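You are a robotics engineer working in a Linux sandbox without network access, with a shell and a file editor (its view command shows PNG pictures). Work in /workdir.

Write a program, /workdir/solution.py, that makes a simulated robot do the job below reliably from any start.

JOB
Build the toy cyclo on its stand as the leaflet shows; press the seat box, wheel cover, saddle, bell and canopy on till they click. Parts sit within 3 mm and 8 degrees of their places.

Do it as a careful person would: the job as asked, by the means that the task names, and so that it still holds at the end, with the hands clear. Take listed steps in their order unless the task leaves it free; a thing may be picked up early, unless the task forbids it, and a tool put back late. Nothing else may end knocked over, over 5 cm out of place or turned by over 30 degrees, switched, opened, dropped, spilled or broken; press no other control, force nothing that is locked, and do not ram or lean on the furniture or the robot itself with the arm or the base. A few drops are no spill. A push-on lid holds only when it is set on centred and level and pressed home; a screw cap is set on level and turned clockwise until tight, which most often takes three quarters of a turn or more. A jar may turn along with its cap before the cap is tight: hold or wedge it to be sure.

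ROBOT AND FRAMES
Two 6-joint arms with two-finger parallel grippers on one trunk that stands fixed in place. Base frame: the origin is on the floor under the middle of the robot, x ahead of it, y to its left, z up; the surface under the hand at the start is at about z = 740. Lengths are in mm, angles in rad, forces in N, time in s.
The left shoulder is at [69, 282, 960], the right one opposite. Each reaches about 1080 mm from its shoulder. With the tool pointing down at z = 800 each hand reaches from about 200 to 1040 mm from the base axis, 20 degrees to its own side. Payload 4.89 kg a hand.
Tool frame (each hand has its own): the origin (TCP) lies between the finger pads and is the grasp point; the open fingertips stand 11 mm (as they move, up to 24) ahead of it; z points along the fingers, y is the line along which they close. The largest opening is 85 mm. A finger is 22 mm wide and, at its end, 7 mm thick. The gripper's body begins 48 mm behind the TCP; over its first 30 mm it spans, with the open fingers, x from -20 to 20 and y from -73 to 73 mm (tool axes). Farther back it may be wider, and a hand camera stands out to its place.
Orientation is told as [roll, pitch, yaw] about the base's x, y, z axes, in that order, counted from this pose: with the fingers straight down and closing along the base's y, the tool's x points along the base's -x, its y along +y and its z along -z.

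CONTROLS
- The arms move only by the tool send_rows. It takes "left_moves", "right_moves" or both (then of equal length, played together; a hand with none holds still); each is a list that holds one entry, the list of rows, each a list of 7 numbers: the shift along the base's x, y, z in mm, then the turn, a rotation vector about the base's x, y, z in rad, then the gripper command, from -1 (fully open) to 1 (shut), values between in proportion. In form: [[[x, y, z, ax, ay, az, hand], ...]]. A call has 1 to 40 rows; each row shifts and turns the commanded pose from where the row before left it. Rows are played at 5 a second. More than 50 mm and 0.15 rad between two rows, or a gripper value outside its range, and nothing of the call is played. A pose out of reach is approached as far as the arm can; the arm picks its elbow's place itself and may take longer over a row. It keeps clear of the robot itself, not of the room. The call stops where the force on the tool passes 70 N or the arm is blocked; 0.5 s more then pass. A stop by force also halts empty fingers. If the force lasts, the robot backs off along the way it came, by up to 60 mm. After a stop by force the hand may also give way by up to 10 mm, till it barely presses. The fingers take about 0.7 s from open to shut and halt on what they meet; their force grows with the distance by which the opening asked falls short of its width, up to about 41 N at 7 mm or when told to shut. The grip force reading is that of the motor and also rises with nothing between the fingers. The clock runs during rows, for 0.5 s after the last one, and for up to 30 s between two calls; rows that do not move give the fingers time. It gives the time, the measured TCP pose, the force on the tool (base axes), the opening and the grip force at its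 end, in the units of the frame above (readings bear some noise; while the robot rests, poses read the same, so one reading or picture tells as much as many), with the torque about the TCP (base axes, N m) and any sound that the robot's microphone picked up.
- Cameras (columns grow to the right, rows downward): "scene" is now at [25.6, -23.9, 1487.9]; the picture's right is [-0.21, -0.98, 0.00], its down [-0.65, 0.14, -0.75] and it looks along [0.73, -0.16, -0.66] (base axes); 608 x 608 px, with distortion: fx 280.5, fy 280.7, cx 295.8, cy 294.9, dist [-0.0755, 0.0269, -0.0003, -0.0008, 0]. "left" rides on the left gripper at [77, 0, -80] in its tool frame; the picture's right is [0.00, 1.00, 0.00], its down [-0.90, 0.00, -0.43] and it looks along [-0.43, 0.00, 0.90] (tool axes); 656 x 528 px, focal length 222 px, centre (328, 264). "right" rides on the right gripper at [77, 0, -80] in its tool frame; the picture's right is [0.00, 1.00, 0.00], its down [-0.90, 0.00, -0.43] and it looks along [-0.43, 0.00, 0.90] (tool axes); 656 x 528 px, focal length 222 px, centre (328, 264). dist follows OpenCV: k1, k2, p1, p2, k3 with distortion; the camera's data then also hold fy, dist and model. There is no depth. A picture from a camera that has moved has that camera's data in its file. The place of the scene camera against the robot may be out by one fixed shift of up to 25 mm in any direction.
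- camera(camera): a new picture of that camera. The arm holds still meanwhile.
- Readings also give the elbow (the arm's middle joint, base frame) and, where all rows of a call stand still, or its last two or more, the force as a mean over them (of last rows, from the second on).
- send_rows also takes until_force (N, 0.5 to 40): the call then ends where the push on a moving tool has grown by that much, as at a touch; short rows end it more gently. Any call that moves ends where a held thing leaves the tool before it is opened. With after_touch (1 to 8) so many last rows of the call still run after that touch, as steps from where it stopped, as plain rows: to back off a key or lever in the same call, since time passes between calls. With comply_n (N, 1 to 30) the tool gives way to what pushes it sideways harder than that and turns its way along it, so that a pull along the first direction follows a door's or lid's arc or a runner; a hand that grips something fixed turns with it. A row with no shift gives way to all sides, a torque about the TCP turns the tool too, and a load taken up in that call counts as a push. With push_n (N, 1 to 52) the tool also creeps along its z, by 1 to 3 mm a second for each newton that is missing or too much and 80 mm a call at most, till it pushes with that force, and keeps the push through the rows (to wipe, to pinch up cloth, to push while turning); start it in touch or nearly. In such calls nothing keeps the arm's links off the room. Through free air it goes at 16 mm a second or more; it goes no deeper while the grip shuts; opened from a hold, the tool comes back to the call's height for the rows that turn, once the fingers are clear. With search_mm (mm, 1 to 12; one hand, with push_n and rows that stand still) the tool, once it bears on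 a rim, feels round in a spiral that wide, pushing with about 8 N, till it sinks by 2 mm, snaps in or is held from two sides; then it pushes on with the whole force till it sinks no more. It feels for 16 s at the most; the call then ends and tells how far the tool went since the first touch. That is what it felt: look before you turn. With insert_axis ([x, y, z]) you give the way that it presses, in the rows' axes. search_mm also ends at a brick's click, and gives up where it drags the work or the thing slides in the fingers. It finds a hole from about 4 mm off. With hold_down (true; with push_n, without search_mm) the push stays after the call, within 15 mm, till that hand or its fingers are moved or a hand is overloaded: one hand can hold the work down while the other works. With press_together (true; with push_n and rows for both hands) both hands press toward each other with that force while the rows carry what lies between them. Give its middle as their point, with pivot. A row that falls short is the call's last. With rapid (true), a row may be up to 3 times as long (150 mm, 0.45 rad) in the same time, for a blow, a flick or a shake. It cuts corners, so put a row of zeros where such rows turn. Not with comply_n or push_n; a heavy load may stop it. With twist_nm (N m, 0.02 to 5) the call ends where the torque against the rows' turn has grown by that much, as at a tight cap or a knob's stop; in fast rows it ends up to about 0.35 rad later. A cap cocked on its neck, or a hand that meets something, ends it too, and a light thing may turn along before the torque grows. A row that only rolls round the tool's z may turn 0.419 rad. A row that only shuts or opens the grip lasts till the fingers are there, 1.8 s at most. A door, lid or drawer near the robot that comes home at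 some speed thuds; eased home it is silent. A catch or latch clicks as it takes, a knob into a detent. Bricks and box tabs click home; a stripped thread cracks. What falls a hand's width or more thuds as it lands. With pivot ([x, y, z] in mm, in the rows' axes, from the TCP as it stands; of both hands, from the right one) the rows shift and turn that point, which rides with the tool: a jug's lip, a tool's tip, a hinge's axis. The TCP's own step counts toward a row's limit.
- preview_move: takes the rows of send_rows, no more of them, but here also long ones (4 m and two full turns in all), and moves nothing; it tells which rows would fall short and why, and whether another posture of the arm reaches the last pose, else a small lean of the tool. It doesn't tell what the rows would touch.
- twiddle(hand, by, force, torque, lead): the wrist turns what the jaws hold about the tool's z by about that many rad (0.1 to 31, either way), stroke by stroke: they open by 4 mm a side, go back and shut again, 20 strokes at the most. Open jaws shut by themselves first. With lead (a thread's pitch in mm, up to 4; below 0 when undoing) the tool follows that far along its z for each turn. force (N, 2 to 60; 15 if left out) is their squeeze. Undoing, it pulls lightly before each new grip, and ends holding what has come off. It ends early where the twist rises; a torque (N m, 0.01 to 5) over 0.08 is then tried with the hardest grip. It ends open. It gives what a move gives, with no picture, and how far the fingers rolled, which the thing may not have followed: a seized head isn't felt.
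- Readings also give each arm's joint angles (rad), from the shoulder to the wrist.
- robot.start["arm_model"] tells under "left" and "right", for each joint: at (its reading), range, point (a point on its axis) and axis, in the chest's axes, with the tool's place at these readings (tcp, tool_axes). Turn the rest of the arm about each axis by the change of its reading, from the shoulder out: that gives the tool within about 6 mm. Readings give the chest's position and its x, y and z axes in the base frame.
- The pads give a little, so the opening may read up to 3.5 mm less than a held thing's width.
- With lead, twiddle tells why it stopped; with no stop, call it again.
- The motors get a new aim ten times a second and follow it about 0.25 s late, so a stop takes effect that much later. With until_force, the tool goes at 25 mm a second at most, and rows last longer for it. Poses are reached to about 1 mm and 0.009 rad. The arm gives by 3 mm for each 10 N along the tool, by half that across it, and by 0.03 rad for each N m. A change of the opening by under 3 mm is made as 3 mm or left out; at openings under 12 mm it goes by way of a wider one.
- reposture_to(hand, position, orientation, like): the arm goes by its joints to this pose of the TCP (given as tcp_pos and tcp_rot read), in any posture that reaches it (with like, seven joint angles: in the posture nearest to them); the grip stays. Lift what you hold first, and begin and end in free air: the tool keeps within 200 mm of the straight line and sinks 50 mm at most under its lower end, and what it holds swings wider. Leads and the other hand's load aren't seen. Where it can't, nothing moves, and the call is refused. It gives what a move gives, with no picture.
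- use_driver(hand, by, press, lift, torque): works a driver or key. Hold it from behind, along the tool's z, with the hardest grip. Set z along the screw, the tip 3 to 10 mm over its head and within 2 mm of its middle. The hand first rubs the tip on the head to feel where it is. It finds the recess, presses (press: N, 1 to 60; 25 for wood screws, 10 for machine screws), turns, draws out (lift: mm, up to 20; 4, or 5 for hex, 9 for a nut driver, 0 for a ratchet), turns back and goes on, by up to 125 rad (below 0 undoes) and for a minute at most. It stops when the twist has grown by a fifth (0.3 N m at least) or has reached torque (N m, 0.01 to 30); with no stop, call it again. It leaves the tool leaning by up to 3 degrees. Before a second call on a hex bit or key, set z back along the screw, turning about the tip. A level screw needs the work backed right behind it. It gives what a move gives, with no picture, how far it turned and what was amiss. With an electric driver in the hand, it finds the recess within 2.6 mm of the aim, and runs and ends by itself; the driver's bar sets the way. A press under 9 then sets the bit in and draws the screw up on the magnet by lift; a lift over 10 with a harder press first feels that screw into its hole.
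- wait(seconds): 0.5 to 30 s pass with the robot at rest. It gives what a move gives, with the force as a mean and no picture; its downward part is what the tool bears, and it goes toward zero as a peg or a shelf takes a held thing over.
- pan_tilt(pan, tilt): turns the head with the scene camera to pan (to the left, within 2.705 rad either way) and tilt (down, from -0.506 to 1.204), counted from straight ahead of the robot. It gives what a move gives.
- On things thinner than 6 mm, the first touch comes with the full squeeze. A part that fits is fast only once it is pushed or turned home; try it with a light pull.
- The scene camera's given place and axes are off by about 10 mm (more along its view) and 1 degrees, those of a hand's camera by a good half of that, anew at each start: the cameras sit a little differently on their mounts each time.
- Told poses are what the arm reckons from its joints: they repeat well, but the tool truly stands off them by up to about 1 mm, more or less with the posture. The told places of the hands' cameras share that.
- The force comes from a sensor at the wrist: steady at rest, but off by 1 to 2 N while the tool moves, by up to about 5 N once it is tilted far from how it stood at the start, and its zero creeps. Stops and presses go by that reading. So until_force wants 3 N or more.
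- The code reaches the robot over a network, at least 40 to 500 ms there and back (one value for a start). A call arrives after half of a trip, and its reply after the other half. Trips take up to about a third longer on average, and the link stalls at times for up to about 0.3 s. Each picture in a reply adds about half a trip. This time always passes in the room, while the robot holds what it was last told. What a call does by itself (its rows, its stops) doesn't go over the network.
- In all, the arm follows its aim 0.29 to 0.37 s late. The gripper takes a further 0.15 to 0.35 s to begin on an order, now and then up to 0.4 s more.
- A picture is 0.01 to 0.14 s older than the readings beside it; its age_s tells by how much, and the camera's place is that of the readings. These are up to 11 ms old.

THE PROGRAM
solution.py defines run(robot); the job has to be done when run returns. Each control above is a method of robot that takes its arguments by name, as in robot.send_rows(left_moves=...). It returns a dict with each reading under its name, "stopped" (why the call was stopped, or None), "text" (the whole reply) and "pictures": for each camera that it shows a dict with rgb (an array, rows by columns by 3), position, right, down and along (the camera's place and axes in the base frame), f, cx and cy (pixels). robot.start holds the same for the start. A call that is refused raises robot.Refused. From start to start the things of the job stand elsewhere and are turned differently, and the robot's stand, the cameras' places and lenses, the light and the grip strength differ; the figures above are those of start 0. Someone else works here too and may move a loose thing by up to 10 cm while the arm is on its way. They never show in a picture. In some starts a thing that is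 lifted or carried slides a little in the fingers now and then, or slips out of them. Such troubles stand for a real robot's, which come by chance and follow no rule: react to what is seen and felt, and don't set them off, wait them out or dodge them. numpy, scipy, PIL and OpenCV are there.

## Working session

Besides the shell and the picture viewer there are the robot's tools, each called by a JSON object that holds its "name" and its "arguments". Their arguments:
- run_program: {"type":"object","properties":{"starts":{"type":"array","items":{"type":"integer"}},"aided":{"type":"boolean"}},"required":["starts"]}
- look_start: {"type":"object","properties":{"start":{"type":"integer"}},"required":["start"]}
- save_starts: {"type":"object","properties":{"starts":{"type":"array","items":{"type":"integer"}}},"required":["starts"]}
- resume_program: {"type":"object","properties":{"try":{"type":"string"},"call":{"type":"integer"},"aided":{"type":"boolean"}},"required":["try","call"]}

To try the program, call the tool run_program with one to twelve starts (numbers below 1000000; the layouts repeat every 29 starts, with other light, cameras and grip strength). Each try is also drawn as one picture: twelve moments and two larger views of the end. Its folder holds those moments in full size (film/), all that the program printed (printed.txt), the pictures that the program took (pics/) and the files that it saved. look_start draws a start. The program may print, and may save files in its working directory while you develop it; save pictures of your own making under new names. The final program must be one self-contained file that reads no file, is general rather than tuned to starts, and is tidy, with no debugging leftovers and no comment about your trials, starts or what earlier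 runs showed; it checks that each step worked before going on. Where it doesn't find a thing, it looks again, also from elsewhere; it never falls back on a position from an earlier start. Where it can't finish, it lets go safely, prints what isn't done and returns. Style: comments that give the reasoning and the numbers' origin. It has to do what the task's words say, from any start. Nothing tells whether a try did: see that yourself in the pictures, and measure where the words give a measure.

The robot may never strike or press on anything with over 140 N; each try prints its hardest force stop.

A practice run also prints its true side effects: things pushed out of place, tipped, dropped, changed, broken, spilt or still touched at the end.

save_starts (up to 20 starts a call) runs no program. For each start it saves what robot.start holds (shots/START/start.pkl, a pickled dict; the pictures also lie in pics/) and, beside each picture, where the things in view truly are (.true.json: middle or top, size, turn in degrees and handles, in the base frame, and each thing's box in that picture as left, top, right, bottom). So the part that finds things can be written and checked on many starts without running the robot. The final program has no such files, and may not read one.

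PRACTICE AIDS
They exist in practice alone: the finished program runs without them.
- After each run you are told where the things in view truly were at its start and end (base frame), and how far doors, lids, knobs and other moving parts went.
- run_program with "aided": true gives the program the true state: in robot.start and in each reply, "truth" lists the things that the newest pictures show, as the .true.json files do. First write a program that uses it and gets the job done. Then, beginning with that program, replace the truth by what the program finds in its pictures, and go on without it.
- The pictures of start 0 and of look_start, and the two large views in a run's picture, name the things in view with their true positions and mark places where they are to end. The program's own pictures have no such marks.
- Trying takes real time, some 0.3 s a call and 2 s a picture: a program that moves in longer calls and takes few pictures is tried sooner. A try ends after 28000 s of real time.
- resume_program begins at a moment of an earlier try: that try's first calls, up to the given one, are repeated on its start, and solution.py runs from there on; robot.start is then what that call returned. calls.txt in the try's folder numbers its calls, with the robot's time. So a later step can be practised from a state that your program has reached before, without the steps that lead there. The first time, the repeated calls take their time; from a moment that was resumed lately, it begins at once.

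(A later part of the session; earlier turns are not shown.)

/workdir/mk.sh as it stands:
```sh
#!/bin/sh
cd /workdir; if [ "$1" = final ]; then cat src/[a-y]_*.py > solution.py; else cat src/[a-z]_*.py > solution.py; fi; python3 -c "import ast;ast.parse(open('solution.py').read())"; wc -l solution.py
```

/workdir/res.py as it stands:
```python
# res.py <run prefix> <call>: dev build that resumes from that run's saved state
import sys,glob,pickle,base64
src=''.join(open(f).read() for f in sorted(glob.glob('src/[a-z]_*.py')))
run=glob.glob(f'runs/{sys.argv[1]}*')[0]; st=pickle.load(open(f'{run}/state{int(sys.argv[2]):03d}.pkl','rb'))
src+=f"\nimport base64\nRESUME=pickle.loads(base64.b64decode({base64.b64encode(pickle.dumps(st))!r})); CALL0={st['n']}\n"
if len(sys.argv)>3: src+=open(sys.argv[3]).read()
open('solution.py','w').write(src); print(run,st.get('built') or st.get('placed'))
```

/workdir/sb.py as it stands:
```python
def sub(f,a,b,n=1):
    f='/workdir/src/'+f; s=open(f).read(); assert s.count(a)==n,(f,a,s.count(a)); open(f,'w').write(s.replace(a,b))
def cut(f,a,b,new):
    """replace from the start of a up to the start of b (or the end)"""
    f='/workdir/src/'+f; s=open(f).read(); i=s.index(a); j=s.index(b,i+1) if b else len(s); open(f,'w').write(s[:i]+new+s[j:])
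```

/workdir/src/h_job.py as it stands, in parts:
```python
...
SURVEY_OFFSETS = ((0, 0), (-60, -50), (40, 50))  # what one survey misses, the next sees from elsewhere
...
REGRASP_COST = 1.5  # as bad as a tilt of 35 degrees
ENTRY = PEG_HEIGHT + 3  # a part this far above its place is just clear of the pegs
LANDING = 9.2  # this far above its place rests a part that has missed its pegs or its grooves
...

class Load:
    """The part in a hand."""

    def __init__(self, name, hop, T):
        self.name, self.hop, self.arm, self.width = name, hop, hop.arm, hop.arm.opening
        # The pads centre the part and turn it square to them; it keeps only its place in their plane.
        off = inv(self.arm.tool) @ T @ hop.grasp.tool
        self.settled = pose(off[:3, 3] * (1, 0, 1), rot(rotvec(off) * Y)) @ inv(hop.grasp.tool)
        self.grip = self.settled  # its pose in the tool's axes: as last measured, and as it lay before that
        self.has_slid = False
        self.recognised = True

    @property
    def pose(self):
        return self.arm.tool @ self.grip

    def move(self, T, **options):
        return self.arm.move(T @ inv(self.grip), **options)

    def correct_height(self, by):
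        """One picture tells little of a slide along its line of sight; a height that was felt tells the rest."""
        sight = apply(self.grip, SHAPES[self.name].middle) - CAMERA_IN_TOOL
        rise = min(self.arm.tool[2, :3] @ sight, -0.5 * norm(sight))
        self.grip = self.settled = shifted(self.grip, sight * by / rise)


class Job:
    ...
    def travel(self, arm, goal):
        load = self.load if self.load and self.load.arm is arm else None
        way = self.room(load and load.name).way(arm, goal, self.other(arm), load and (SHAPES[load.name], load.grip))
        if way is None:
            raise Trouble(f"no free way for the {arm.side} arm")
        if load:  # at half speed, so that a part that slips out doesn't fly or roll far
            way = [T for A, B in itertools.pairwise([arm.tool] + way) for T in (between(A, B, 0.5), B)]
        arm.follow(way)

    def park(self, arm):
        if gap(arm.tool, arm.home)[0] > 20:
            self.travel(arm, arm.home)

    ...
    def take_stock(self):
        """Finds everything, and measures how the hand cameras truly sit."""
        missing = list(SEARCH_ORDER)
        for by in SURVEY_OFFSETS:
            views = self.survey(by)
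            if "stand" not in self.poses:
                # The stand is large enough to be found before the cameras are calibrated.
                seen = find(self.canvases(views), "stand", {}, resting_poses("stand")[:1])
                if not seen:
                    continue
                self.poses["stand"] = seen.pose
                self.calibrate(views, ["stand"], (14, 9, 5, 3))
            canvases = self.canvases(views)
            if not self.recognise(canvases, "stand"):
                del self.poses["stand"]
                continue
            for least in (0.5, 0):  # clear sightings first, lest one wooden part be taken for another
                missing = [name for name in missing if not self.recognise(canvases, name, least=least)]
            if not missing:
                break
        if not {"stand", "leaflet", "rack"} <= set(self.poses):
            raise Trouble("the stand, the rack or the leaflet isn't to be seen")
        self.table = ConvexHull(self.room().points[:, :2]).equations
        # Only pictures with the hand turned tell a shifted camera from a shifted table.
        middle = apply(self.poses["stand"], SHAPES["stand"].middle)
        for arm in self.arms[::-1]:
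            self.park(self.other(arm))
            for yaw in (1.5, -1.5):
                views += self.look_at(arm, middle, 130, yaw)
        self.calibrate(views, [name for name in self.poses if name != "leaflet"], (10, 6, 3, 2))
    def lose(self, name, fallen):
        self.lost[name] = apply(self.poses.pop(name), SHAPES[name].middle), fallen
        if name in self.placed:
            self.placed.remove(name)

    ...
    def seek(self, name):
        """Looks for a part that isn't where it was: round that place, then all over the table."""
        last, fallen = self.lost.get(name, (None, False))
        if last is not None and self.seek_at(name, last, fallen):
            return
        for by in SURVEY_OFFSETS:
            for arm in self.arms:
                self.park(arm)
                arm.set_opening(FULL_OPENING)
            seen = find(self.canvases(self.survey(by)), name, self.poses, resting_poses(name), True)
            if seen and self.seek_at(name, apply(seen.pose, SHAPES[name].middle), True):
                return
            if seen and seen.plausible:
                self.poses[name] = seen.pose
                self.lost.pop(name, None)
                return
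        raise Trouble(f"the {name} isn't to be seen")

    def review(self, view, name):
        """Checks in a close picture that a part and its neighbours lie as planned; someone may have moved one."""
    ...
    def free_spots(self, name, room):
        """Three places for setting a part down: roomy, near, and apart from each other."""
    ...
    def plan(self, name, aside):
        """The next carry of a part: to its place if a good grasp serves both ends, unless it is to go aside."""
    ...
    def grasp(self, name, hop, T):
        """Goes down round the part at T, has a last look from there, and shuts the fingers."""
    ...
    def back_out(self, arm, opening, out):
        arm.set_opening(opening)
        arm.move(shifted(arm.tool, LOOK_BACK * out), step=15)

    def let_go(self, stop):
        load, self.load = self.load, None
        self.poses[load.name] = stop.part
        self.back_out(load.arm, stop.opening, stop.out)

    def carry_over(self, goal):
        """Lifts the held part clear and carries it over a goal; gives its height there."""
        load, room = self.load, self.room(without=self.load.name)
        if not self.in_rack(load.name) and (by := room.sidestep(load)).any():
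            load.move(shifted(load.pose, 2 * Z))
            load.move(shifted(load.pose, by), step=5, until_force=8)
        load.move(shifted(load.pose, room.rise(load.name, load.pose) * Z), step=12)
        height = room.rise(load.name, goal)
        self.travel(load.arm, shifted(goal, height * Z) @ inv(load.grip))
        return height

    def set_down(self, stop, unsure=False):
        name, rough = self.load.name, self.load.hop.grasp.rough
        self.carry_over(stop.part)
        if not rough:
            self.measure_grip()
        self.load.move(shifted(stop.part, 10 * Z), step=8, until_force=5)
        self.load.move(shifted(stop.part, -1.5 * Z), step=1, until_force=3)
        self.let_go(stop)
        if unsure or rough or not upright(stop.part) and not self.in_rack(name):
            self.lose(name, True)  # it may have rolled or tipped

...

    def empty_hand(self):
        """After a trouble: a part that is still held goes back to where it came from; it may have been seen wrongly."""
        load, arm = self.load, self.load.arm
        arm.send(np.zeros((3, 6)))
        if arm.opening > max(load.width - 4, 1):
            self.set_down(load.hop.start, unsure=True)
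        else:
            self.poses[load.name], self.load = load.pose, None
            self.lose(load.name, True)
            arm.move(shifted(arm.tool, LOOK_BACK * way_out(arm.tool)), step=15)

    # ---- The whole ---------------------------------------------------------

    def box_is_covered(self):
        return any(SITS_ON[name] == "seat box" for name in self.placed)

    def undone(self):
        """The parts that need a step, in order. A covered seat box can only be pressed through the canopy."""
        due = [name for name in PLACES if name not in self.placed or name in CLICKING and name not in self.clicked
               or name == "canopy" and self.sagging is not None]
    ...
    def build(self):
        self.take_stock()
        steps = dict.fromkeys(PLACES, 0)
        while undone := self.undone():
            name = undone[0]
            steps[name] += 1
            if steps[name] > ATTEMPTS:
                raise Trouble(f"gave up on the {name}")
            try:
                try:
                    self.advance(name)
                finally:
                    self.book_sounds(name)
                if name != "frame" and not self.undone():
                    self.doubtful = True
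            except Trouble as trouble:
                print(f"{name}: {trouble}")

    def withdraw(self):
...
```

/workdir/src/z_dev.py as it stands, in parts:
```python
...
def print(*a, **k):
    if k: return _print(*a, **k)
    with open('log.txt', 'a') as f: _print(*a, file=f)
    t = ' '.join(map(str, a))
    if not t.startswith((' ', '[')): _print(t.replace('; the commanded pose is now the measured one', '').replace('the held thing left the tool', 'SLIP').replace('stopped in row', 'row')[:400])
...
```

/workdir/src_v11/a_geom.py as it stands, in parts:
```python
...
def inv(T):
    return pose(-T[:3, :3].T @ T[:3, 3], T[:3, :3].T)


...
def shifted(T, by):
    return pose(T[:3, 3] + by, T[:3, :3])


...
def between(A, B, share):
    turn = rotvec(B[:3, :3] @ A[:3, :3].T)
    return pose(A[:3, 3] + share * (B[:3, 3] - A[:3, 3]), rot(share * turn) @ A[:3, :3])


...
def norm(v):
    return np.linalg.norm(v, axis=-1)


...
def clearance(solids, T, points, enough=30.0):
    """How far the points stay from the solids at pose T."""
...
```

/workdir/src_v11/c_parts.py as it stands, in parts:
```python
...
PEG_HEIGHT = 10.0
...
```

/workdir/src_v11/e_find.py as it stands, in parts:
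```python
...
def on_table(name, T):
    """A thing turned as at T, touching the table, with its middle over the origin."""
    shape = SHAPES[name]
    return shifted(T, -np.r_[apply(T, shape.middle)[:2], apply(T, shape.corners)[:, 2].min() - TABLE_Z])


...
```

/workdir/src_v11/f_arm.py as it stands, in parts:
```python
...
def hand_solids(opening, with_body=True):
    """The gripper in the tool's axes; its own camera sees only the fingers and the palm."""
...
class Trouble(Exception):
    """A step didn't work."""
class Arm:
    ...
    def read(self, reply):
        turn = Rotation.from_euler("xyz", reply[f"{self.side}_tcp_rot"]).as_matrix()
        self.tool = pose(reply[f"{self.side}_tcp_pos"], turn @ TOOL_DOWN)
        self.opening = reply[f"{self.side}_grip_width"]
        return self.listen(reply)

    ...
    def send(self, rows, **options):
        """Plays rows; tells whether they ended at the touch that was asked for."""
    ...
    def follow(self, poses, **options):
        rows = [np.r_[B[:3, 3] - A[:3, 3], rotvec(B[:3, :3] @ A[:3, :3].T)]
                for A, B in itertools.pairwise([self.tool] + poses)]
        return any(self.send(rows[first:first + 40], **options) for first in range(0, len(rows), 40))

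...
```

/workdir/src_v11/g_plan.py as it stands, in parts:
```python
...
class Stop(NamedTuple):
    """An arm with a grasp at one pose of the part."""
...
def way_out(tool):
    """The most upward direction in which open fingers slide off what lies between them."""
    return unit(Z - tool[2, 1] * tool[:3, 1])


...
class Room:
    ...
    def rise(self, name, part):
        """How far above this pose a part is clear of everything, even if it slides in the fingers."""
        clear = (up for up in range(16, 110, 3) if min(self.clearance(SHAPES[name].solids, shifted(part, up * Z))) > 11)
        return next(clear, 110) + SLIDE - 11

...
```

```bash
cd /workdir; ls runs/053_start153/look0[89]*.pkl runs/053_start153/look10*; rm -f v/a.png; P="pedal crank" N=2 python lk.py 053_start153 90 94 97 100 2>&1 | tail -5
```

```text
runs/053_start153/look080.pkl
runs/053_start153/look082.pkl
runs/053_start153/look084.pkl
runs/053_start153/look087.pkl
runs/053_start153/look090.pkl
runs/053_start153/look094.pkl
runs/053_start153/look097.pkl
runs/053_start153/look100.pkl
runs/053_start153/look1006.pkl
runs/053_start153/look1008.pkl
runs/053_start153/look1010.pkl
runs/053_start153/look1012.pkl
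runs/053_start153/look1014.pkl
runs/053_start153/look1016.pkl
runs/053_start153/look1018.pkl
runs/053_start153/look1020.pkl
runs/053_start153/look1024.pkl
runs/053_start153/look1026.pkl
runs/053_start153/look1028.pkl
runs/053_start153/look1032.pkl
runs/053_start153/look1034.pkl
runs/053_start153/look1036.pkl
runs/053_start153/look1043.pkl
runs/053_start153/look1045.pkl
runs/053_start153/look1047.pkl
runs/053_start153/look1049.pkl
runs/053_start153/look1051.pkl
runs/053_start153/look1053.pkl
runs/053_start153/look1055.pkl
runs/053_start153/look1057.pkl
runs/053_start153/look106.pkl
runs/053_start153/look1061.pkl
runs/053_start153/look1063.pkl
runs/053_start153/look1065.pkl
runs/053_start153/look1069.pkl
runs/053_start153/look1071.pkl
runs/053_start153/look1073.pkl
runs/053_start153/look108.pkl
runs/053_start153/look1080.pkl
runs/053_start153/look1082.pkl
runs/053_start153/look1084.pkl
runs/053_start153/look1086.pkl
runs/053_start153/look1088.pkl
runs/053_start153/look1090.pkl
runs/053_start153/look1092.pkl
runs/053_start153/look1094.pkl
runs/053_start153/look1098.pkl
```

View /workdir/v/a.png

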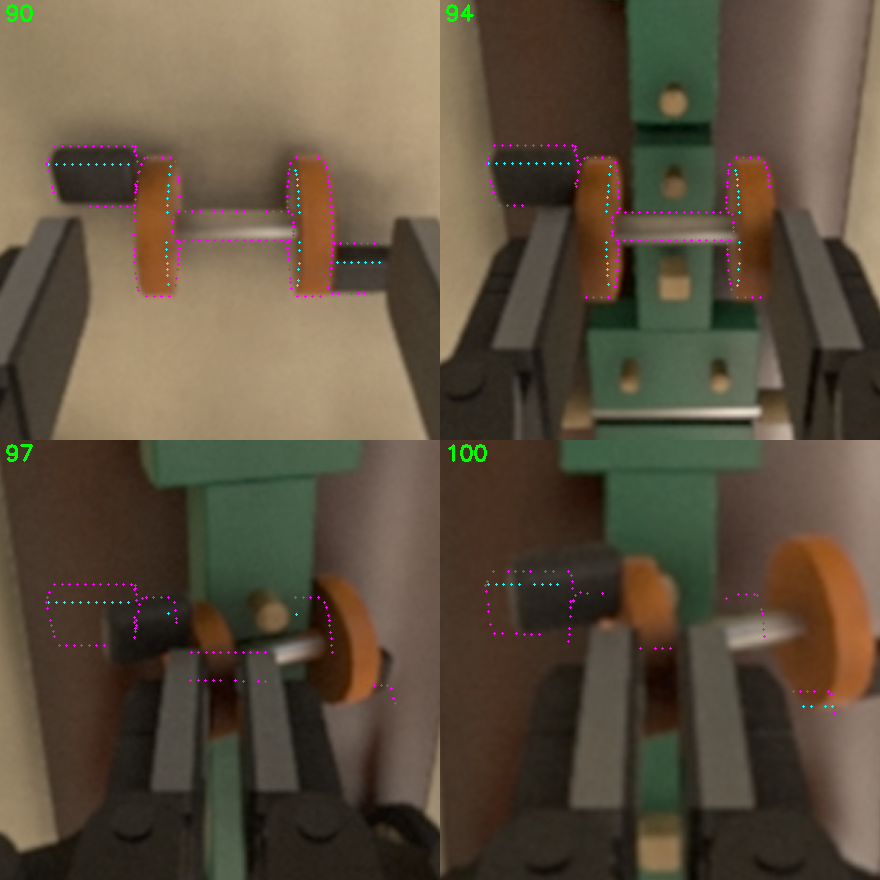

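```bash
cd /workdir; cp -r src src_v12; grep -n "def on_table" -A8 src/*.py; cat sb.py; cat > e1.py <<'EOF'
from sb import *
h='src/h_job.py'
sub(h,'''        self.has_slid = False
        self.recognised = True

    @property
    def pose(self):
        return self.arm.tool @ self.grip

    def move(self, T, **options):
        return self.arm.move(T @ inv(self.grip), **options)
''','''        self.rough = hop.grasp.rough  # then it isn't known how it hangs
        self.has_slid = False
        self.recognised = True

    @property
    def pose(self):
        return self.arm.tool @ self.grip

    @property
    def has_slipped(self):
        return self.arm.opening < max(self.width - 4, 1)

    def check(self):
        if self.has_slipped:
            raise Trouble(f"the {self.name} has slipped from its grasp")

    def move(self, T, **options):
        touched = self.arm.move(T @ inv(self.grip), **options)
        self.check()
        return touched
''')
sub(h,'''            way = [T for A, B in itertools.pairwise([arm.tool] + way) for T in (between(A, B, 0.5), B)]
        arm.follow(way)
''','''            way = [T for A, B in itertools.pairwise([arm.tool] + way) for T in (between(A, B, 0.5), B)]
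        arm.follow(way)
        if load:
            load.check()
''')
sub(h,'''        load.move(shifted(load.pose, room.rise(load.name, load.pose) * Z), step=12)
        height = room.rise(load.name, goal)
''','''        load.move(shifted(load.pose, (room.rise(load.name, load.pose) + DANGLE * load.rough) * Z), step=12)
        height = room.rise(load.name, goal) + DANGLE * load.rough
''')
sub(h,'''        name, rough = self.load.name, self.load.hop.grasp.rough
''','''        name, rough = self.load.name, self.load.rough
''')
sub(h,'''ENTRY = PEG_HEIGHT''','''DANGLE = 40.0  # a part that is held anyhow may hang this much lower than it seems
ENTRY = PEG_HEIGHT''')
cut(h,'''    def empty_hand(self):''','''    # ---- The whole''','''    def empty_hand(self):
        """After a trouble: a part that is still held is set down and looked at anew; it may have been seen wrongly."""
        load, arm, hop = self.load, self.load.arm, self.load.hop
        room = self.room(without=load.name)
        arm.send(np.zeros((3, 6)))
        if not load.has_slipped:
            self.set_down(hop.start, unsure=True)
        elif arm.opening > 1.5 and room.clearance(hand_solids(round(arm.opening)), arm.tool)[0] > 2.5:
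            # The fingers have caught it again as it fell, for there is nothing else that they could hold.
            lying = [pose((*spot, 0)) @ on_table(load.name, hop.start.part) for spot in self.free_spots(load.name, room)]
            stop = next(filter(None, (room.stop(arm, load.name, hop.grasp, T) for T in lying)), hop.start)
            load.hop, load.width, load.rough = hop._replace(start=stop), arm.opening, True
            self.set_down(stop)
        else:
            self.let_go(Stop(load.pose, arm.opening + 10, way_out(arm.tool), 0))
            self.lose(load.name, True)

''')
sub(h,'''        for by in SURVEY_OFFSETS:
            for arm in self.arms:
                self.park(arm)''','''        for by in SURVEY_OFFSETS * 4:  # the search is a random one
            for arm in self.arms:
                self.park(arm)''')
sub(h,'''        raise Trouble(f"the {name} isn't to be seen")

    def review''','''        raise Defeat(f"the {name} isn't to be seen")

    def review''')
sub(h,'''raise Trouble("the stand, the rack or the leaflet isn't to be seen")''','''raise Defeat("the stand, the rack or the leaflet isn't to be seen")''')
sub(h,'''raise Trouble(f"gave up on the {name}")''','''raise Defeat(f"gave up on the {name}")''')
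sub(h,'''    except Trouble as trouble:
        print(trouble)
    if job.table''','''    except (Trouble, Defeat) as trouble:
        print(trouble)
    if job.table''')
sub(h,'''class Load:
''','''class Defeat(Exception):
    """The job can't be finished."""


class Load:
''')
EOF
python e1.py; grep -n "Trouble\|Defeat" src/h_job.py | wc -l; awk 'length>120' src/[a-y]_*.py; cat d2.sh
```

```text
src/e_find.py:98:def on_table(name, T):
src/e_find.py-99-    """A thing turned as at T, touching the table, with its middle over the origin."""
src/e_find.py-100-    shape = SHAPES[name]
src/e_find.py-101-    return shifted(T, -np.r_[apply(T, shape.middle)[:2], apply(T, shape.corners)[:, 2].min() - TABLE_Z])
src/e_find.py-102-
src/e_find.py-103-
src/e_find.py-104-@functools.cache
src/e_find.py-105-def resting_poses(name):
src/e_find.py-106-    """The ways in which a thing can lie on the table, at the origin; the upright one first."""
def sub(f,a,b,n=1):
    f='/workdir/src/'+f; s=open(f).read(); assert s.count(a)==n,(f,a,s.count(a)); open(f,'w').write(s.replace(a,b))
def cut(f,a,b,new):
    """replace from the start of a up to the start of b (or the end)"""
    f='/workdir/src/'+f; s=open(f).read(); i=s.index(a); j=s.index(b,i+1) if b else len(s); open(f,'w').write(s[:i]+new+s[j:])
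22
#!/bin/bash
# d2.sh first last p_drop p_move
export OMP_NUM_THREADS=1 OPENBLAS_NUM_THREADS=1; cd /workdir; m=$(( ($1+$2)/2 ))
python3 dry.py $1,$m ${3:-0} ${4:-0} > o1.txt 2>&1 & python3 dry.py $m,$2 ${3:-0} ${4:-0} > o2.txt 2>&1; wait; cat o1.txt o2.txt | cut -c1-420Traceback (most recent call last):
  File "/workdir/e1.py", line 3, in <module>
    sub(h,'''        self.has_slid = False
    ~~~^^^^^^^^^^^^^^^^^^^^^^^^^^^^^^^^^^^
            self.recognised = True
            ^^^^^^^^^^^^^^^^^^^^^^
    ...<26 lines>...
            return touched
            ^^^^^^^^^^^^^^
    ''')
    ^^^^
  File "/workdir/sb.py", line 2, in sub
    f='/workdir/src/'+f; s=open(f).read(); assert s.count(a)==n,(f,a,s.count(a)); open(f,'w').write(s.replace(a,b))
                           ~~~~^^^
FileNotFoundError: [Errno 2] No such file or directory: '/workdir/src/src/h_job.py'
```

```bash
cd /workdir; sed -i "s#h='src/h_job.py'#h='h_job.py'#" e1.py; python - <<'EOF'
s=open('/workdir/e1.py').read()
s=s.replace('''            self.let_go(Stop(load.pose, arm.opening + 10, way_out(arm.tool), 0))
            self.lose(load.name, True)
''','''            self.poses[load.name], self.load = load.pose, None
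            self.lose(load.name, True)
            self.back_out(arm, arm.opening + 10, way_out(arm.tool))
''').replace('''            lying = [pose((*spot, 0)) @ on_table(load.name, hop.start.part) for spot in self.free_spots(load.name, room)]
            stop = next(filter(None, (room.stop(arm, load.name, hop.grasp, T) for T in lying)), hop.start)
''','''            stops = (room.stop(arm, load.name, hop.grasp, pose((*spot, 0)) @ on_table(load.name, hop.start.part))
                     for spot in self.free_spots(load.name, room))
            stop = next(filter(None, stops), hop.start)
''')
open('/workdir/e1.py','w').write(s)
EOF
python e1.py; awk 'length>120' src/[a-y]_*.py; grep -n "def empty_hand" -A22 src/h_job.py; cat runs/053_start153/calls.txt | sed -n 90,100p | cut -c1-150; ls runs/053_start153/state0[89]*; cat ex.py
```

```text
701:    def empty_hand(self):
702-        """After a trouble: a part that is still held is set down and looked at anew; it may have been seen wrongly."""
703-        load, arm, hop = self.load, self.load.arm, self.load.hop
704-        room = self.room(without=load.name)
705-        arm.send(np.zeros((3, 6)))
706-        if not load.has_slipped:
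707-            self.set_down(hop.start, unsure=True)
708-        elif arm.opening > 1.5 and room.clearance(hand_solids(round(arm.opening)), arm.tool)[0] > 2.5:
709-            # The fingers have caught it again as it fell, for there is nothing else that they could hold.
710-            stops = (room.stop(arm, load.name, hop.grasp, pose((*spot, 0)) @ on_table(load.name, hop.start.part))
711-                     for spot in self.free_spots(load.name, room))
712-            stop = next(filter(None, stops), hop.start)
713-            load.hop, load.width, load.rough = hop._replace(start=stop), arm.opening, True
714-            self.set_down(stop)
715-        else:
716-            self.poses[load.name], self.load = load.pose, None
717-            self.lose(load.name, True)
718-            self.back_out(arm, arm.opening + 10, way_out(arm.tool))
719-
720-    # ---- The whole ---------------------------------------------------------
721-
722-    def box_is_covered(self):
723-        return any(SITS_ON[name] == "seat box" for name in self.placed)
90 244.4 s camera
91 246.5 s send_rows
92 248.2 s send_rows
93 254.6 s send_rows
94 255.0 s camera
95 257.5 s send_rows
96 260.0 s send_rows
97 260.4 s camera
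98 263.4 s send_rows
99 264.6 s send_rows
100 265.1 s camera
runs/053_start153/state084.pkl
_build = Job.build
def _b(j):
    review = Job.review; Job.review = lambda *a: None
    for k in range(2):
        T = j.poses['bell']; j.poses['bell'] = turned(T, np.pi * T[:3, 0], apply(T, SHAPES['bell'].middle))
        if k: globals()['LEANS'] = (0.2, 0.4, 0.6)
        j.carry('bell', aside=True); j.seek('bell'); print('BELL', _spy.n, _spy.truth['bell'])
    Job.review = review; globals()['LEANS'] = (0.6, 0.94)
    j.lose('seat pad', True)
    _build(j)
Job.build = _b
UNTIL = 'bell'
```

```bash
cd /workdir; cat > ex.py <<'EOF'
CALL0 = 96
_build = Job.build
def _b(j):
    hop = j.plan('pedal crank', False); hop.arm.grip = 1.0
    j.load = Load('pedal crank', hop, hop.arm.tool @ inv(hop.grasp.tool)); j.load.width = 36
    print('clear', j.room('pedal crank').clearance(hand_solids(round(hop.arm.opening)), hop.arm.tool), hop.arm.opening)
    _build(j)
Job.build = _b
UNTIL = 'pedal crank'
EOF
python res.py 053_start153 84 ex.py
```

```text
runs/053_start153 ['frame', 'front wheel pair']
```

{"name": "resume_program", "arguments": {"try": "053_start153", "call": 96}}

```text
start 153: the program ran to its end; ended at 396 s after 48 calls; force stops 0; side effects: none; picture: runs/054_start153/film.png
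truly, at the start (base frame, mm): cyclo frame middle [852.0, 159.0, 753.0], turned 7.0 degrees; front wheel pair middle [915.0, 274.0, 786.0], turned -90.0 degrees; pedal crank middle [725.0, 276.0, 786.0], turned -90.0 degrees; single wheel middle [810.0, 276.0, 786.0], turned -90.0 degrees; footrest middle [739.0, -458.0, 760.0], turned 9.0 degrees; handlebar middle [832.0, -450.0, 784.0], turned -127.0 degrees; seat pad middle [961.0, -123.0, 748.0], turned -32.0 degrees; backrest middle [721.0, -306.0, 784.0], turned 0.0 degrees; seat box middle [636.0, -249.0, 759.0], turned -6.0 degrees; wheel cover middle [789.0, -594.0, 761.0], turned -75.0 degrees; saddle middle [958.0, -326.0, 753.0], turned -83.0 degrees; bell middle [886.0, -242.0, 748.0], turned -151.0 degrees; canopy middle [950.0, -1.0, 749.0], turned 97.0 degrees
truly, at the end (base frame, mm): cyclo frame middle [770.0, -94.0, 797.0], turned -90.0 degrees; front wheel pair middle [771.0, -18.0, 795.0], turned -90.0 degrees; pedal crank middle [770.0, -122.0, 795.0], turned -90.0 degrees; single wheel middle [810.0, 276.0, 786.0], turned -90.0 degrees; footrest middle [739.0, -458.0, 760.0], turned 9.0 degrees; handlebar middle [832.0, -450.0, 784.0], turned -127.0 degrees; seat pad middle [961.0, -123.0, 748.0], turned -32.0 degrees; backrest middle [721.0, -306.0, 784.0], turned 0.0 degrees; seat box middle [636.0, -249.0, 759.0], turned -6.0 degrees; wheel cover middle [789.0, -594.0, 761.0], turned -75.0 degrees; saddle middle [958.0, -326.0, 753.0], turned -83.0 degrees; bell middle [886.0, -242.0, 748.0], turned -151.0 degrees; canopy middle [950.0, -1.0, 749.0], turned 97.0 degrees; leaflet middle [1138.0, -129.0, 873.0], turned -89.0 degrees
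clear (np.float64(5.0907729877860035), np.float64(74.47778950242036)) 17.3
pedal crank: row 5 (left hand): SLIP
calls 144 sim 395s real 103s off: []
```

```bash
cd /workdir; cat runs/054_start153/log.txt | cut -c1-240; head -20 runs/054_start153/track.txt
```

```text
[96] pedal crank: left FINAL w=36 open 56/56 tilt 1/0 cost 3.1 at [773. 165.] (1.6s)
clear (np.float64(5.0907729877860035), np.float64(74.47778950242036)) 17.3
   HEARD 100 thud 
   STOP 100 stopped in row 5 (left hand): the held thing left the tool; the commanded pose is now the measured o [767.2 107.2 889.3] [  0.7 -15.2 -46.6]
pedal crank: stopped in row 5 (left hand): the held thing left the tool; the commanded pose is now the measured one
   [110] find pedal crank (3 views, 5t, 3s) area 0.55 edges 0.69/285 [777.6 196.4 753.5] [-179.9  -15.7  139.7] mid [778. 196. 753.] {}
[110] pedal crank: left via [725.3 276.3 786.1] [  0.2 -75.  -90.3] w=36 open 46/56 tilt 29/60 cost 13.5 at [778. 196.] (7.4s)
[125] pedal crank: left FINAL w=36 open 56/56 tilt 60/0 cost 7.0 at [725. 276.] (0.6s)
calls 144 sim 395s real 103s off: []
97 left 0 0 0.0 0.0 0.0 773.6 -122.8 841.7 6.9 -2.2 4.1 6.8
98 left 0 0 0.0 0.0 75.0 770.5 -122.7 912.7 0.7 -0.6 -0.1 6.5
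99 left 0 0 -4.075 228.966 6.42 766.9 107.0 919.6 0.6 -1.1 0.5 6.5
100 left 1 0 -36.596 68.488 -65.87 755.4 132.2 917.7 0.6 -1.7 0.6 0.0
101 left 0 0 0.0 0.0 0.0 755.3 132.2 917.7 0.5 -1.1 0.5 0.0
102 left 0 0 0.0 0.0 0.0 755.4 132.3 917.7 0.5 -1.2 0.2 10.1
103 left 0 0 -0.742 -0.393 69.995 755.0 131.3 987.4 0.5 -0.7 -0.2 10.1
104 left 0 0 0.0 0.0 0.0 755.1 131.3 987.1 0.6 -0.9 0.4 85.3
105 left 0 0 -6.349 -38.214 -37.1 748.5 93.9 950.8 0.4 -1.1 0.6 85.3
107 left 0 0 -32.95 38.604 -0.8 714.9 132.3 950.4 0.7 -0.6 -0.2 85.3
109 left 0 0 33.851 39.622 -0.4 749.1 171.9 949.0 0.2 -0.6 0.0 85.3
111 left 0 0 0.0 0.0 0.0 749.1 171.8 949.1 0.4 -0.6 0.3 46.4
112 left 0 0 21.266 30.87 -96.303 770.6 202.9 852.8 -0.1 0.5 1.6 46.4
114 left 0 0 -0.683 -0.171 -19.609 769.5 202.9 833.1 0.3 0.7 1.0 46.4
115 left 0 0 0.38 -0.215 -49.909 769.8 202.9 783.5 -0.5 0.4 1.3 46.4
117 left 0 0 0.0 0.0 0.0 769.8 202.9 783.9 -0.5 1.2 1.5 36.0
118 left 0 0 0.0 0.0 29.0 769.8 202.8 812.2 0.0 0.8 0.6 36.0
119 left 0 0 -44.575 43.514 136.827 726.0 244.8 949.4 4.1 -2.0 0.2 36.0
120 left 0 0 0.0 0.0 -100.0 725.7 246.1 849.5 3.7 -3.1 0.8 36.0
122 left 0 0 -0.487 -0.008 -43.906 725.0 245.8 805.7 3.9 -2.9 1.0 36.0
```

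```bash
cd /workdir; cat > e1.py <<'EOF'
from sb import *
h='h_job.py'
cut(h,'''    def empty_hand(self):''','''    # ---- The whole''','''    def empty_hand(self):
        """After a trouble: a part that is still held is set down and looked at anew; it may have been seen wrongly."""
        load, arm, hop = self.load, self.load.arm, self.load.hop
        arm.send(np.zeros((3, 6)))
        self.poses[load.name], room = load.pose, self.room(without=load.name)
        if not load.has_slipped:
            self.set_down(hop.start, unsure=True)
        elif arm.opening > 1.5 and room.clearance(hand_solids(round(arm.opening)), arm.tool)[0] > 2.5:
            # The fingers have caught it again as it fell, for there is nothing else that they could hold.
            spots = sorted(self.free_spots(load.name, room), key=lambda spot: norm(spot - load.pose[:2, 3]))
            stops = (room.stop(arm, load.name, hop.grasp, pose((*spot, 0)) @ on_table(load.name, hop.start.part))
                     for spot in spots)
            load.hop = hop._replace(start=next(filter(None, stops), hop.start))
            load.width, load.rough = arm.opening, True
            self.set_down(load.hop.start)
        else:
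            self.load = None
            self.lose(load.name, True)
            self.back_out(arm, arm.opening + 10, way_out(arm.tool))

''')
EOF
python e1.py; awk 'length>120' src/[a-y]_*.py; grep -n "in_rack" src/h_job.py
```

```text
105:    def in_rack(self, name):
113:        if self.in_rack(name):
294:        if self.in_rack(name) or offset(name, planned, self.place(name))[0] < 3:
440:        if direct and self.in_rack(name) and direct.cost < 9:  # only a crank that hangs askew gains by another hop
506:        if not self.in_rack(load.name) and (by := room.sidestep(load)).any():
522:        if unsure or rough or not upright(stop.part) and not self.in_rack(name):
```

```bash
cd /workdir; ./mk.sh; python -c "import solution" && echo ok; df -h /workdir | tail -1; du -sh runs
```

```text
2358 solution.py
ok
/dev/vda        252G  5.2G   76G   7% /
3.7G	runs
```

{"name": "run_program", "arguments": {"starts": [157,158,159,160,161,162,163,164]}}

```text
start 157: the program ran to its end; ended at 722 s after 346 calls; force stops 0; side effects: none; picture: runs/055_start157/film.png
truly, at the start (base frame, mm): cyclo frame middle [767.0, 155.0, 753.0], turned -18.0 degrees; front wheel pair middle [815.0, 324.0, 786.0], turned -90.0 degrees; pedal crank middle [625.0, 326.0, 786.0], turned -90.0 degrees; single wheel middle [710.0, 326.0, 786.0], turned -90.0 degrees; footrest middle [512.0, -119.0, 760.0], turned -40.0 degrees; handlebar middle [749.0, -416.0, 784.0], turned -69.0 degrees; seat pad middle [791.0, -202.0, 748.0], turned -133.0 degrees; backrest middle [813.0, -275.0, 784.0], turned -116.0 degrees; seat box middle [545.0, -321.0, 759.0], turned 48.0 degrees; wheel cover middle [896.0, -370.0, 761.0], turned 77.0 degrees; saddle middle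 [520.0, -222.0, 753.0], turned -113.0 degrees; bell middle [695.0, -244.0, 748.0], turned -162.0 degrees; canopy middle [841.0, -51.0, 749.0], turned 140.0 degrees
truly, at the end (base frame, mm): cyclo frame middle [670.0, -45.0, 797.0], turned -90.0 degrees; front wheel pair middle [669.0, 32.0, 795.0], turned -90.0 degrees; pedal crank middle [670.0, -74.0, 795.0], turned -90.0 degrees; single wheel middle [671.0, -164.0, 795.0], turned -89.0 degrees; footrest middle [669.0, 93.0, 820.0], turned -90.0 degrees; handlebar middle [670.0, -31.0, 844.0], turned -90.0 degrees; seat pad middle [669.0, 37.0, 837.0], turned 180.0 degrees; backrest middle [670.0, 5.0, 873.0], turned -91.0 degrees; seat box middle [670.0, 30.0, 819.0], turned -90.0 degrees; wheel cover middle [671.0, -163.0, 821.0], turned -90.0 degrees; saddle middle [670.0, -71.0, 834.0], turned -90.0 degrees; bell middle [670.0, -31.0, 888.0], turned 107.0 degrees; canopy middle [671.0, 37.0, 918.0], turned -92.0 degrees
The cyclo is built.
calls 346 sim 722s real 788s off: []

start 158: the program ran to its end; ended at 773 s after 358 calls; force stops 0; side effects: none; picture: runs/055_start158/film.png
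truly, at the start (base frame, mm): cyclo frame middle [742.0, 149.0, 753.0], turned 9.0 degrees; front wheel pair middle [865.0, 274.0, 786.0], turned -90.0 degrees; pedal crank middle [675.0, 276.0, 786.0], turned -90.0 degrees; single wheel middle [760.0, 276.0, 786.0], turned -90.0 degrees; footrest middle [788.0, -330.0, 760.0], turned 165.0 degrees; handlebar middle [830.0, -394.0, 784.0], turned -93.0 degrees; seat pad middle [866.0, -62.0, 748.0], turned 49.0 degrees; backrest middle [827.0, -263.0, 784.0], turned -115.0 degrees; seat box middle [999.0, -384.0, 759.0], turned 32.0 degrees; wheel cover middle [610.0, -254.0, 761.0], turned 111.0 degrees; saddle middle [687.0, -473.0, 753.0], turned -23.0 degrees; bell middle [789.0, -469.0, 748.0], turned 12.0 degrees; canopy middle [560.0, -54.0, 749.0], turned 87.0 degrees
truly, at the end (base frame, mm): cyclo frame middle [720.0, -95.0, 797.0], turned -90.0 degrees; front wheel pair middle [720.0, -18.0, 795.0], turned -91.0 degrees; pedal crank middle [720.0, -124.0, 795.0], turned -90.0 degrees; single wheel middle [719.0, -213.0, 795.0], turned -91.0 degrees; footrest middle [721.0, 42.0, 820.0], turned -91.0 degrees; handlebar middle [719.0, -80.0, 844.0], turned 90.0 degrees; seat pad middle [720.0, -13.0, 837.0], turned -90.0 degrees; backrest middle [720.0, -45.0, 873.0], turned -92.0 degrees; seat box middle [720.0, -20.0, 819.0], turned -91.0 degrees; wheel cover middle [719.0, -213.0, 821.0], turned 90.0 degrees; saddle middle [720.0, -121.0, 834.0], turned -91.0 degrees; bell middle [719.0, -80.0, 888.0], turned -49.0 degrees; canopy middle [720.0, -13.0, 918.0], turned -91.0 degrees
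The cyclo is built.
calls 358 sim 773s real 872s off: []

start 159: the program ran to its end; ended at 761 s after 351 calls; force stops 0; side effects: none; picture: runs/055_start159/film.png
truly, at the start (base frame, mm): cyclo frame middle [837.0, 246.0, 753.0], turned 14.0 degrees; front wheel pair middle [865.0, 374.0, 786.0], turned -90.0 degrees; pedal crank middle [675.0, 376.0, 786.0], turned -90.0 degrees; single wheel middle [760.0, 376.0, 786.0], turned -90.0 degrees; footrest middle [934.0, -10.0, 760.0], turned 170.0 degrees; handlebar middle [736.0, -341.0, 784.0], turned -70.0 degrees; seat pad middle [842.0, -47.0, 748.0], turned 103.0 degrees; backrest middle [878.0, -238.0, 784.0], turned -41.0 degrees; seat box middle [950.0, -425.0, 759.0], turned -94.0 degrees; wheel cover middle [496.0, -412.0, 761.0], turned 45.0 degrees; saddle middle [605.0, -474.0, 753.0], turned 167.0 degrees; bell middle [669.0, -224.0, 748.0], turned 9.0 degrees; canopy middle [559.0, 28.0, 749.0], turned 120.0 degrees
truly, at the end (base frame, mm): cyclo frame middle [720.0, 6.0, 797.0], turned -90.0 degrees; front wheel pair middle [721.0, 83.0, 795.0], turned -90.0 degrees; pedal crank middle [720.0, -23.0, 795.0], turned -90.0 degrees; single wheel middle [719.0, -113.0, 795.0], turned -90.0 degrees; footrest middle [721.0, 144.0, 820.0], turned -91.0 degrees; handlebar middle [720.0, 20.0, 844.0], turned -90.0 degrees; seat pad middle [720.0, 89.0, 837.0], turned -90.0 degrees; backrest middle [720.0, 56.0, 873.0], turned -92.0 degrees; seat box middle [720.0, 80.0, 819.0], turned -90.0 degrees; wheel cover middle [719.0, -112.0, 821.0], turned -90.0 degrees; saddle middle [720.0, -21.0, 834.0], turned -90.0 degrees; bell middle [720.0, 20.0, 888.0],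 turned -162.0 degrees; canopy middle [721.0, 88.0, 918.0], turned -92.0 degrees
The cyclo is built.
calls 351 sim 761s real 792s off: []

start 160: the program ran to its end; ended at 830 s after 376 calls; force stops 0; side effects: none; picture: runs/055_start160/film.png
truly, at the start (base frame, mm): cyclo frame middle [694.0, 119.0, 753.0], turned -166.0 degrees; front wheel pair middle [915.0, 274.0, 786.0], turned -90.0 degrees; pedal crank middle [725.0, 276.0, 786.0], turned -90.0 degrees; single wheel middle [810.0, 276.0, 786.0], turned -90.0 degrees; footrest middle [962.0, -278.0, 760.0], turned -51.0 degrees; handlebar middle [733.0, -357.0, 784.0], turned -105.0 degrees; seat pad middle [616.0, -211.0, 748.0], turned -58.0 degrees; backrest middle [653.0, -293.0, 784.0], turned -128.0 degrees; seat box middle [904.0, -157.0, 759.0], turned -59.0 degrees; wheel cover middle [785.0, -444.0, 761.0], turned 136.0 degrees; saddle middle [853.0, -272.0, 753.0], turned 140.0 degrees; bell middle [800.0, -574.0, 748.0], turned 46.0 degrees; canopy middle [927.0, 55.0, 749.0], turned 166.0 degrees
truly, at the end (base frame, mm): cyclo frame middle [770.0, -94.0, 797.0], turned -90.0 degrees; front wheel pair middle [769.0, -18.0, 795.0], turned -91.0 degrees; pedal crank middle [770.0, -123.0, 795.0], turned -90.0 degrees; single wheel middle [769.0, -213.0, 795.0], turned 90.0 degrees; footrest middle [770.0, 43.0, 820.0], turned -90.0 degrees; handlebar middle [769.0, -80.0, 844.0], turned 90.0 degrees; seat pad middle [770.0, -12.0, 837.0], turned -90.0 degrees; backrest middle [770.0, -44.0, 873.0], turned -91.0 degrees; seat box middle [770.0, -20.0, 819.0], turned -90.0 degrees; wheel cover middle [769.0, -213.0, 821.0], turned 90.0 degrees;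 saddle middle [770.0, -121.0, 834.0], turned -90.0 degrees; bell middle [769.0, -80.0, 888.0], turned -138.0 degrees; canopy middle [770.0, -13.0, 918.0], turned -90.0 degrees
The cyclo is built.
calls 376 sim 830s real 909s off: []

start 161: the program ran to its end; ended at 1091 s after 463 calls; force stops 0; side effects: none; picture: runs/055_start161/film.png
truly, at the start (base frame, mm): cyclo frame middle [347.0, 132.0, 753.0], turned 105.0 degrees; front wheel pair middle [715.0, 324.0, 786.0], turned -90.0 degrees; pedal crank middle [525.0, 326.0, 786.0], turned -90.0 degrees; single wheel middle [610.0, 326.0, 786.0], turned -90.0 degrees; footrest middle [791.0, 91.0, 760.0], turned -171.0 degrees; handlebar middle [717.0, -410.0, 784.0], turned -101.0 degrees; seat pad middle [511.0, -431.0, 748.0], turned -93.0 degrees; backrest middle [431.0, -304.0, 784.0], turned 66.0 degrees; seat box middle [524.0, -331.0, 759.0], turned 174.0 degrees; wheel cover middle [723.0, -306.0, 761.0], turned -29.0 degrees; saddle middle [630.0, -529.0, 753.0], turned 46.0 degrees; bell middle [366.0, -183.0, 748.0], turned -71.0 degrees; canopy middle [740.0, -191.0, 749.0], turned 121.0 degrees
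truly, at the end (base frame, mm): cyclo frame middle [570.0, -45.0, 797.0], turned -90.0 degrees; front wheel pair middle [570.0, 31.0, 795.0], turned -90.0 degrees; pedal crank middle [571.0, -73.0, 795.0], turned -90.0 degrees; single wheel middle [570.0, -164.0, 795.0], turned -90.0 degrees; footrest middle [570.0, 92.0, 820.0], turned -90.0 degrees; handlebar middle [570.0, -30.0, 844.0], turned 90.0 degrees; seat pad middle [571.0, 37.0, 837.0], turned 90.0 degrees; backrest middle [570.0, 5.0, 873.0], turned -92.0 degrees; seat box middle [570.0, 30.0, 819.0], turned -90.0 degrees; wheel cover middle [570.0, -163.0, 821.0], turned 90.0 degrees; saddle middle [570.0, -71.0, 834.0], turned -90.0 degrees; bell middle [570.0, -30.0, 888.0], turned -162.0 degrees; canopy middle [571.0, 37.0, 918.0], turned -92.0 degrees
seat pad: row 10 (right hand): SLIP
handlebar: row 4 (right hand): SLIP
handlebar: the handlebar has slipped from its grasp
backrest: the backrest has slipped from its grasp
backrest: row 18 (right hand): SLIP
The cyclo is built.
calls 463 sim 1090s real 1100s off: []

start 162: the program ran to its end; ended at 945 s after 410 calls; force stops 0; side effects: none; picture: runs/055_start162/film.png
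truly, at the start (base frame, mm): cyclo frame middle [545.0, 63.0, 753.0], turned -175.0 degrees; front wheel pair middle [715.0, 224.0, 786.0], turned -90.0 degrees; pedal crank middle [525.0, 226.0, 786.0], turned -90.0 degrees; single wheel middle [610.0, 226.0, 786.0], turned -90.0 degrees; footrest middle [709.0, -404.0, 760.0], turned 27.0 degrees; handlebar middle [504.0, -475.0, 784.0], turned -100.0 degrees; seat pad middle [685.0, -206.0, 748.0], turned 56.0 degrees; backrest middle [655.0, -581.0, 784.0], turned -142.0 degrees; seat box middle [442.0, -324.0, 759.0], turned 13.0 degrees; wheel cover middle [775.0, -245.0, 761.0], turned -86.0 degrees; saddle middle [542.0, -573.0, 753.0], turned -98.0 degrees; bell middle [500.0, -521.0, 748.0], turned -80.0 degrees; canopy middle [726.0, -95.0, 749.0], turned 47.0 degrees
truly, at the end (base frame, mm): cyclo frame middle [570.0, -144.0, 797.0], turned -90.0 degrees; front wheel pair middle [570.0, -68.0, 795.0], turned -90.0 degrees; pedal crank middle [570.0, -173.0, 795.0], turned -90.0 degrees; single wheel middle [569.0, -263.0, 795.0], turned -90.0 degrees; footrest middle [570.0, -7.0, 820.0], turned -90.0 degrees; handlebar middle [570.0, -130.0, 844.0], turned 90.0 degrees; seat pad middle [570.0, -62.0, 837.0], turned -90.0 degrees; backrest middle [570.0, -94.0, 873.0], turned -92.0 degrees; seat box middle [570.0, -70.0, 819.0], turned -90.0 degrees; wheel cover middle [569.0, -263.0, 821.0], turned 90.0 degrees; saddle middle [570.0, -171.0, 834.0], turned -90.0 degrees; bell middle [570.0, -130.0, 888.0], turned -25.0 degrees; canopy middle [570.0, -62.0, 918.0], turned -91.0 degrees
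seat pad: the fingers closed to 0 mm, not 50, on the seat pad
The cyclo is built.
calls 410 sim 945s real 1068s off: []

start 163: the program ran to its end; ended at 1077 s after 446 calls; force stops 0; side effects: none; picture: runs/055_start163/film.png
truly, at the start (base frame, mm): cyclo frame middle [485.0, 64.0, 753.0], turned -150.0 degrees; front wheel pair middle [815.0, 274.0, 786.0], turned -90.0 degrees; pedal crank middle [625.0, 276.0, 786.0], turned -90.0 degrees; single wheel middle [710.0, 276.0, 786.0], turned -90.0 degrees; footrest middle [778.0, 132.0, 760.0], turned -10.0 degrees; handlebar middle [803.0, -437.0, 784.0], turned -88.0 degrees; seat pad middle [879.0, -49.0, 748.0], turned 165.0 degrees; backrest middle [760.0, -304.0, 784.0], turned -84.0 degrees; seat box middle [660.0, -607.0, 759.0], turned 52.0 degrees; wheel cover middle [511.0, -278.0, 761.0], turned -155.0 degrees; saddle middle [743.0, -383.0, 753.0], turned -88.0 degrees; bell middle [891.0, -338.0, 748.0], turned 9.0 degrees; canopy middle [861.0, -252.0, 749.0], turned 95.0 degrees
truly, at the end (base frame, mm): cyclo frame middle [670.0, -95.0, 797.0], turned -90.0 degrees; front wheel pair middle [671.0, -18.0, 795.0], turned -90.0 degrees; pedal crank middle [670.0, -123.0, 795.0], turned -91.0 degrees; single wheel middle [670.0, -213.0, 795.0], turned -90.0 degrees; footrest middle [670.0, 42.0, 820.0], turned -90.0 degrees; handlebar middle [670.0, -81.0, 844.0], turned 90.0 degrees; seat pad middle [671.0, -13.0, 837.0], turned 0.0 degrees; backrest middle [671.0, -45.0, 873.0], turned -91.0 degrees; seat box middle [670.0, -20.0, 819.0], turned -90.0 degrees; wheel cover middle [670.0, -213.0, 821.0], turned 90.0 degrees; saddle middle [670.0, -121.0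, 834.0], turned -91.0 degrees; bell middle [670.0, -81.0, 888.0], turned 167.0 degrees; canopy middle [672.0, -13.0, 918.0], turned -92.0 degrees
frame: row 12 (left hand): SLIP
wheel cover: the fingers closed to 0 mm, not 47, on the wheel cover
saddle: row 7 (right hand): SLIP
seat pad: row 11 (right hand): SLIP
The cyclo is built.
calls 446 sim 1077s real 1048s off: []

start 164: the program ran to its end; ended at 830 s after 357 calls; force stops 0; side effects: none; picture: runs/055_start164/film.png
truly, at the start (base frame, mm): cyclo frame middle [425.0, 137.0, 753.0], turned 12.0 degrees; front wheel pair middle [715.0, 324.0, 786.0], turned -90.0 degrees; pedal crank middle [525.0, 326.0, 786.0], turned -90.0 degrees; single wheel middle [610.0, 326.0, 786.0], turned -90.0 degrees; footrest middle [869.0, -384.0, 760.0], turned -115.0 degrees; handlebar middle [681.0, -296.0, 784.0], turned -61.0 degrees; seat pad middle [425.0, -232.0, 748.0], turned 137.0 degrees; backrest middle [738.0, -446.0, 784.0], turned 151.0 degrees; seat box middle [598.0, -483.0, 759.0], turned -126.0 degrees; wheel cover middle [370.0, -83.0, 761.0], turned 173.0 degrees; saddle middle [525.0, -319.0, 753.0], turned 23.0 degrees; bell middle [647.0, -135.0, 748.0], turned -10.0 degrees; canopy middle [682.0, 93.0, 749.0], turned 77.0 degrees
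truly, at the end (base frame, mm): cyclo frame middle [570.0, -44.0, 797.0], turned -90.0 degrees; front wheel pair middle [570.0, 32.0, 795.0], turned -90.0 degrees; pedal crank middle [569.0, -73.0, 795.0], turned -90.0 degrees; single wheel middle [570.0, -163.0, 795.0], turned -91.0 degrees; footrest middle [570.0, 93.0, 820.0], turned -90.0 degrees; handlebar middle [570.0, -30.0, 844.0], turned -90.0 degrees; seat pad middle [570.0, 38.0, 836.0], turned 0.0 degrees; backrest middle [570.0, 6.0, 872.0], turned -92.0 degrees; seat box middle [570.0, 30.0, 819.0], turned -90.0 degrees; wheel cover middle [569.0, -163.0, 821.0], turned 90.0 degrees; saddle middle [570.0, -71.0, 834.0], turned -90.0 degrees; bell middle [570.0, -30.0, 888.0], turned -27.0 degrees; canopy middle [571.0, 37.0, 918.0], turned -92.0 degrees
seat box: the seat box isn't where it was
The cyclo is built.
calls 357 sim 830s real 885s off: []
```

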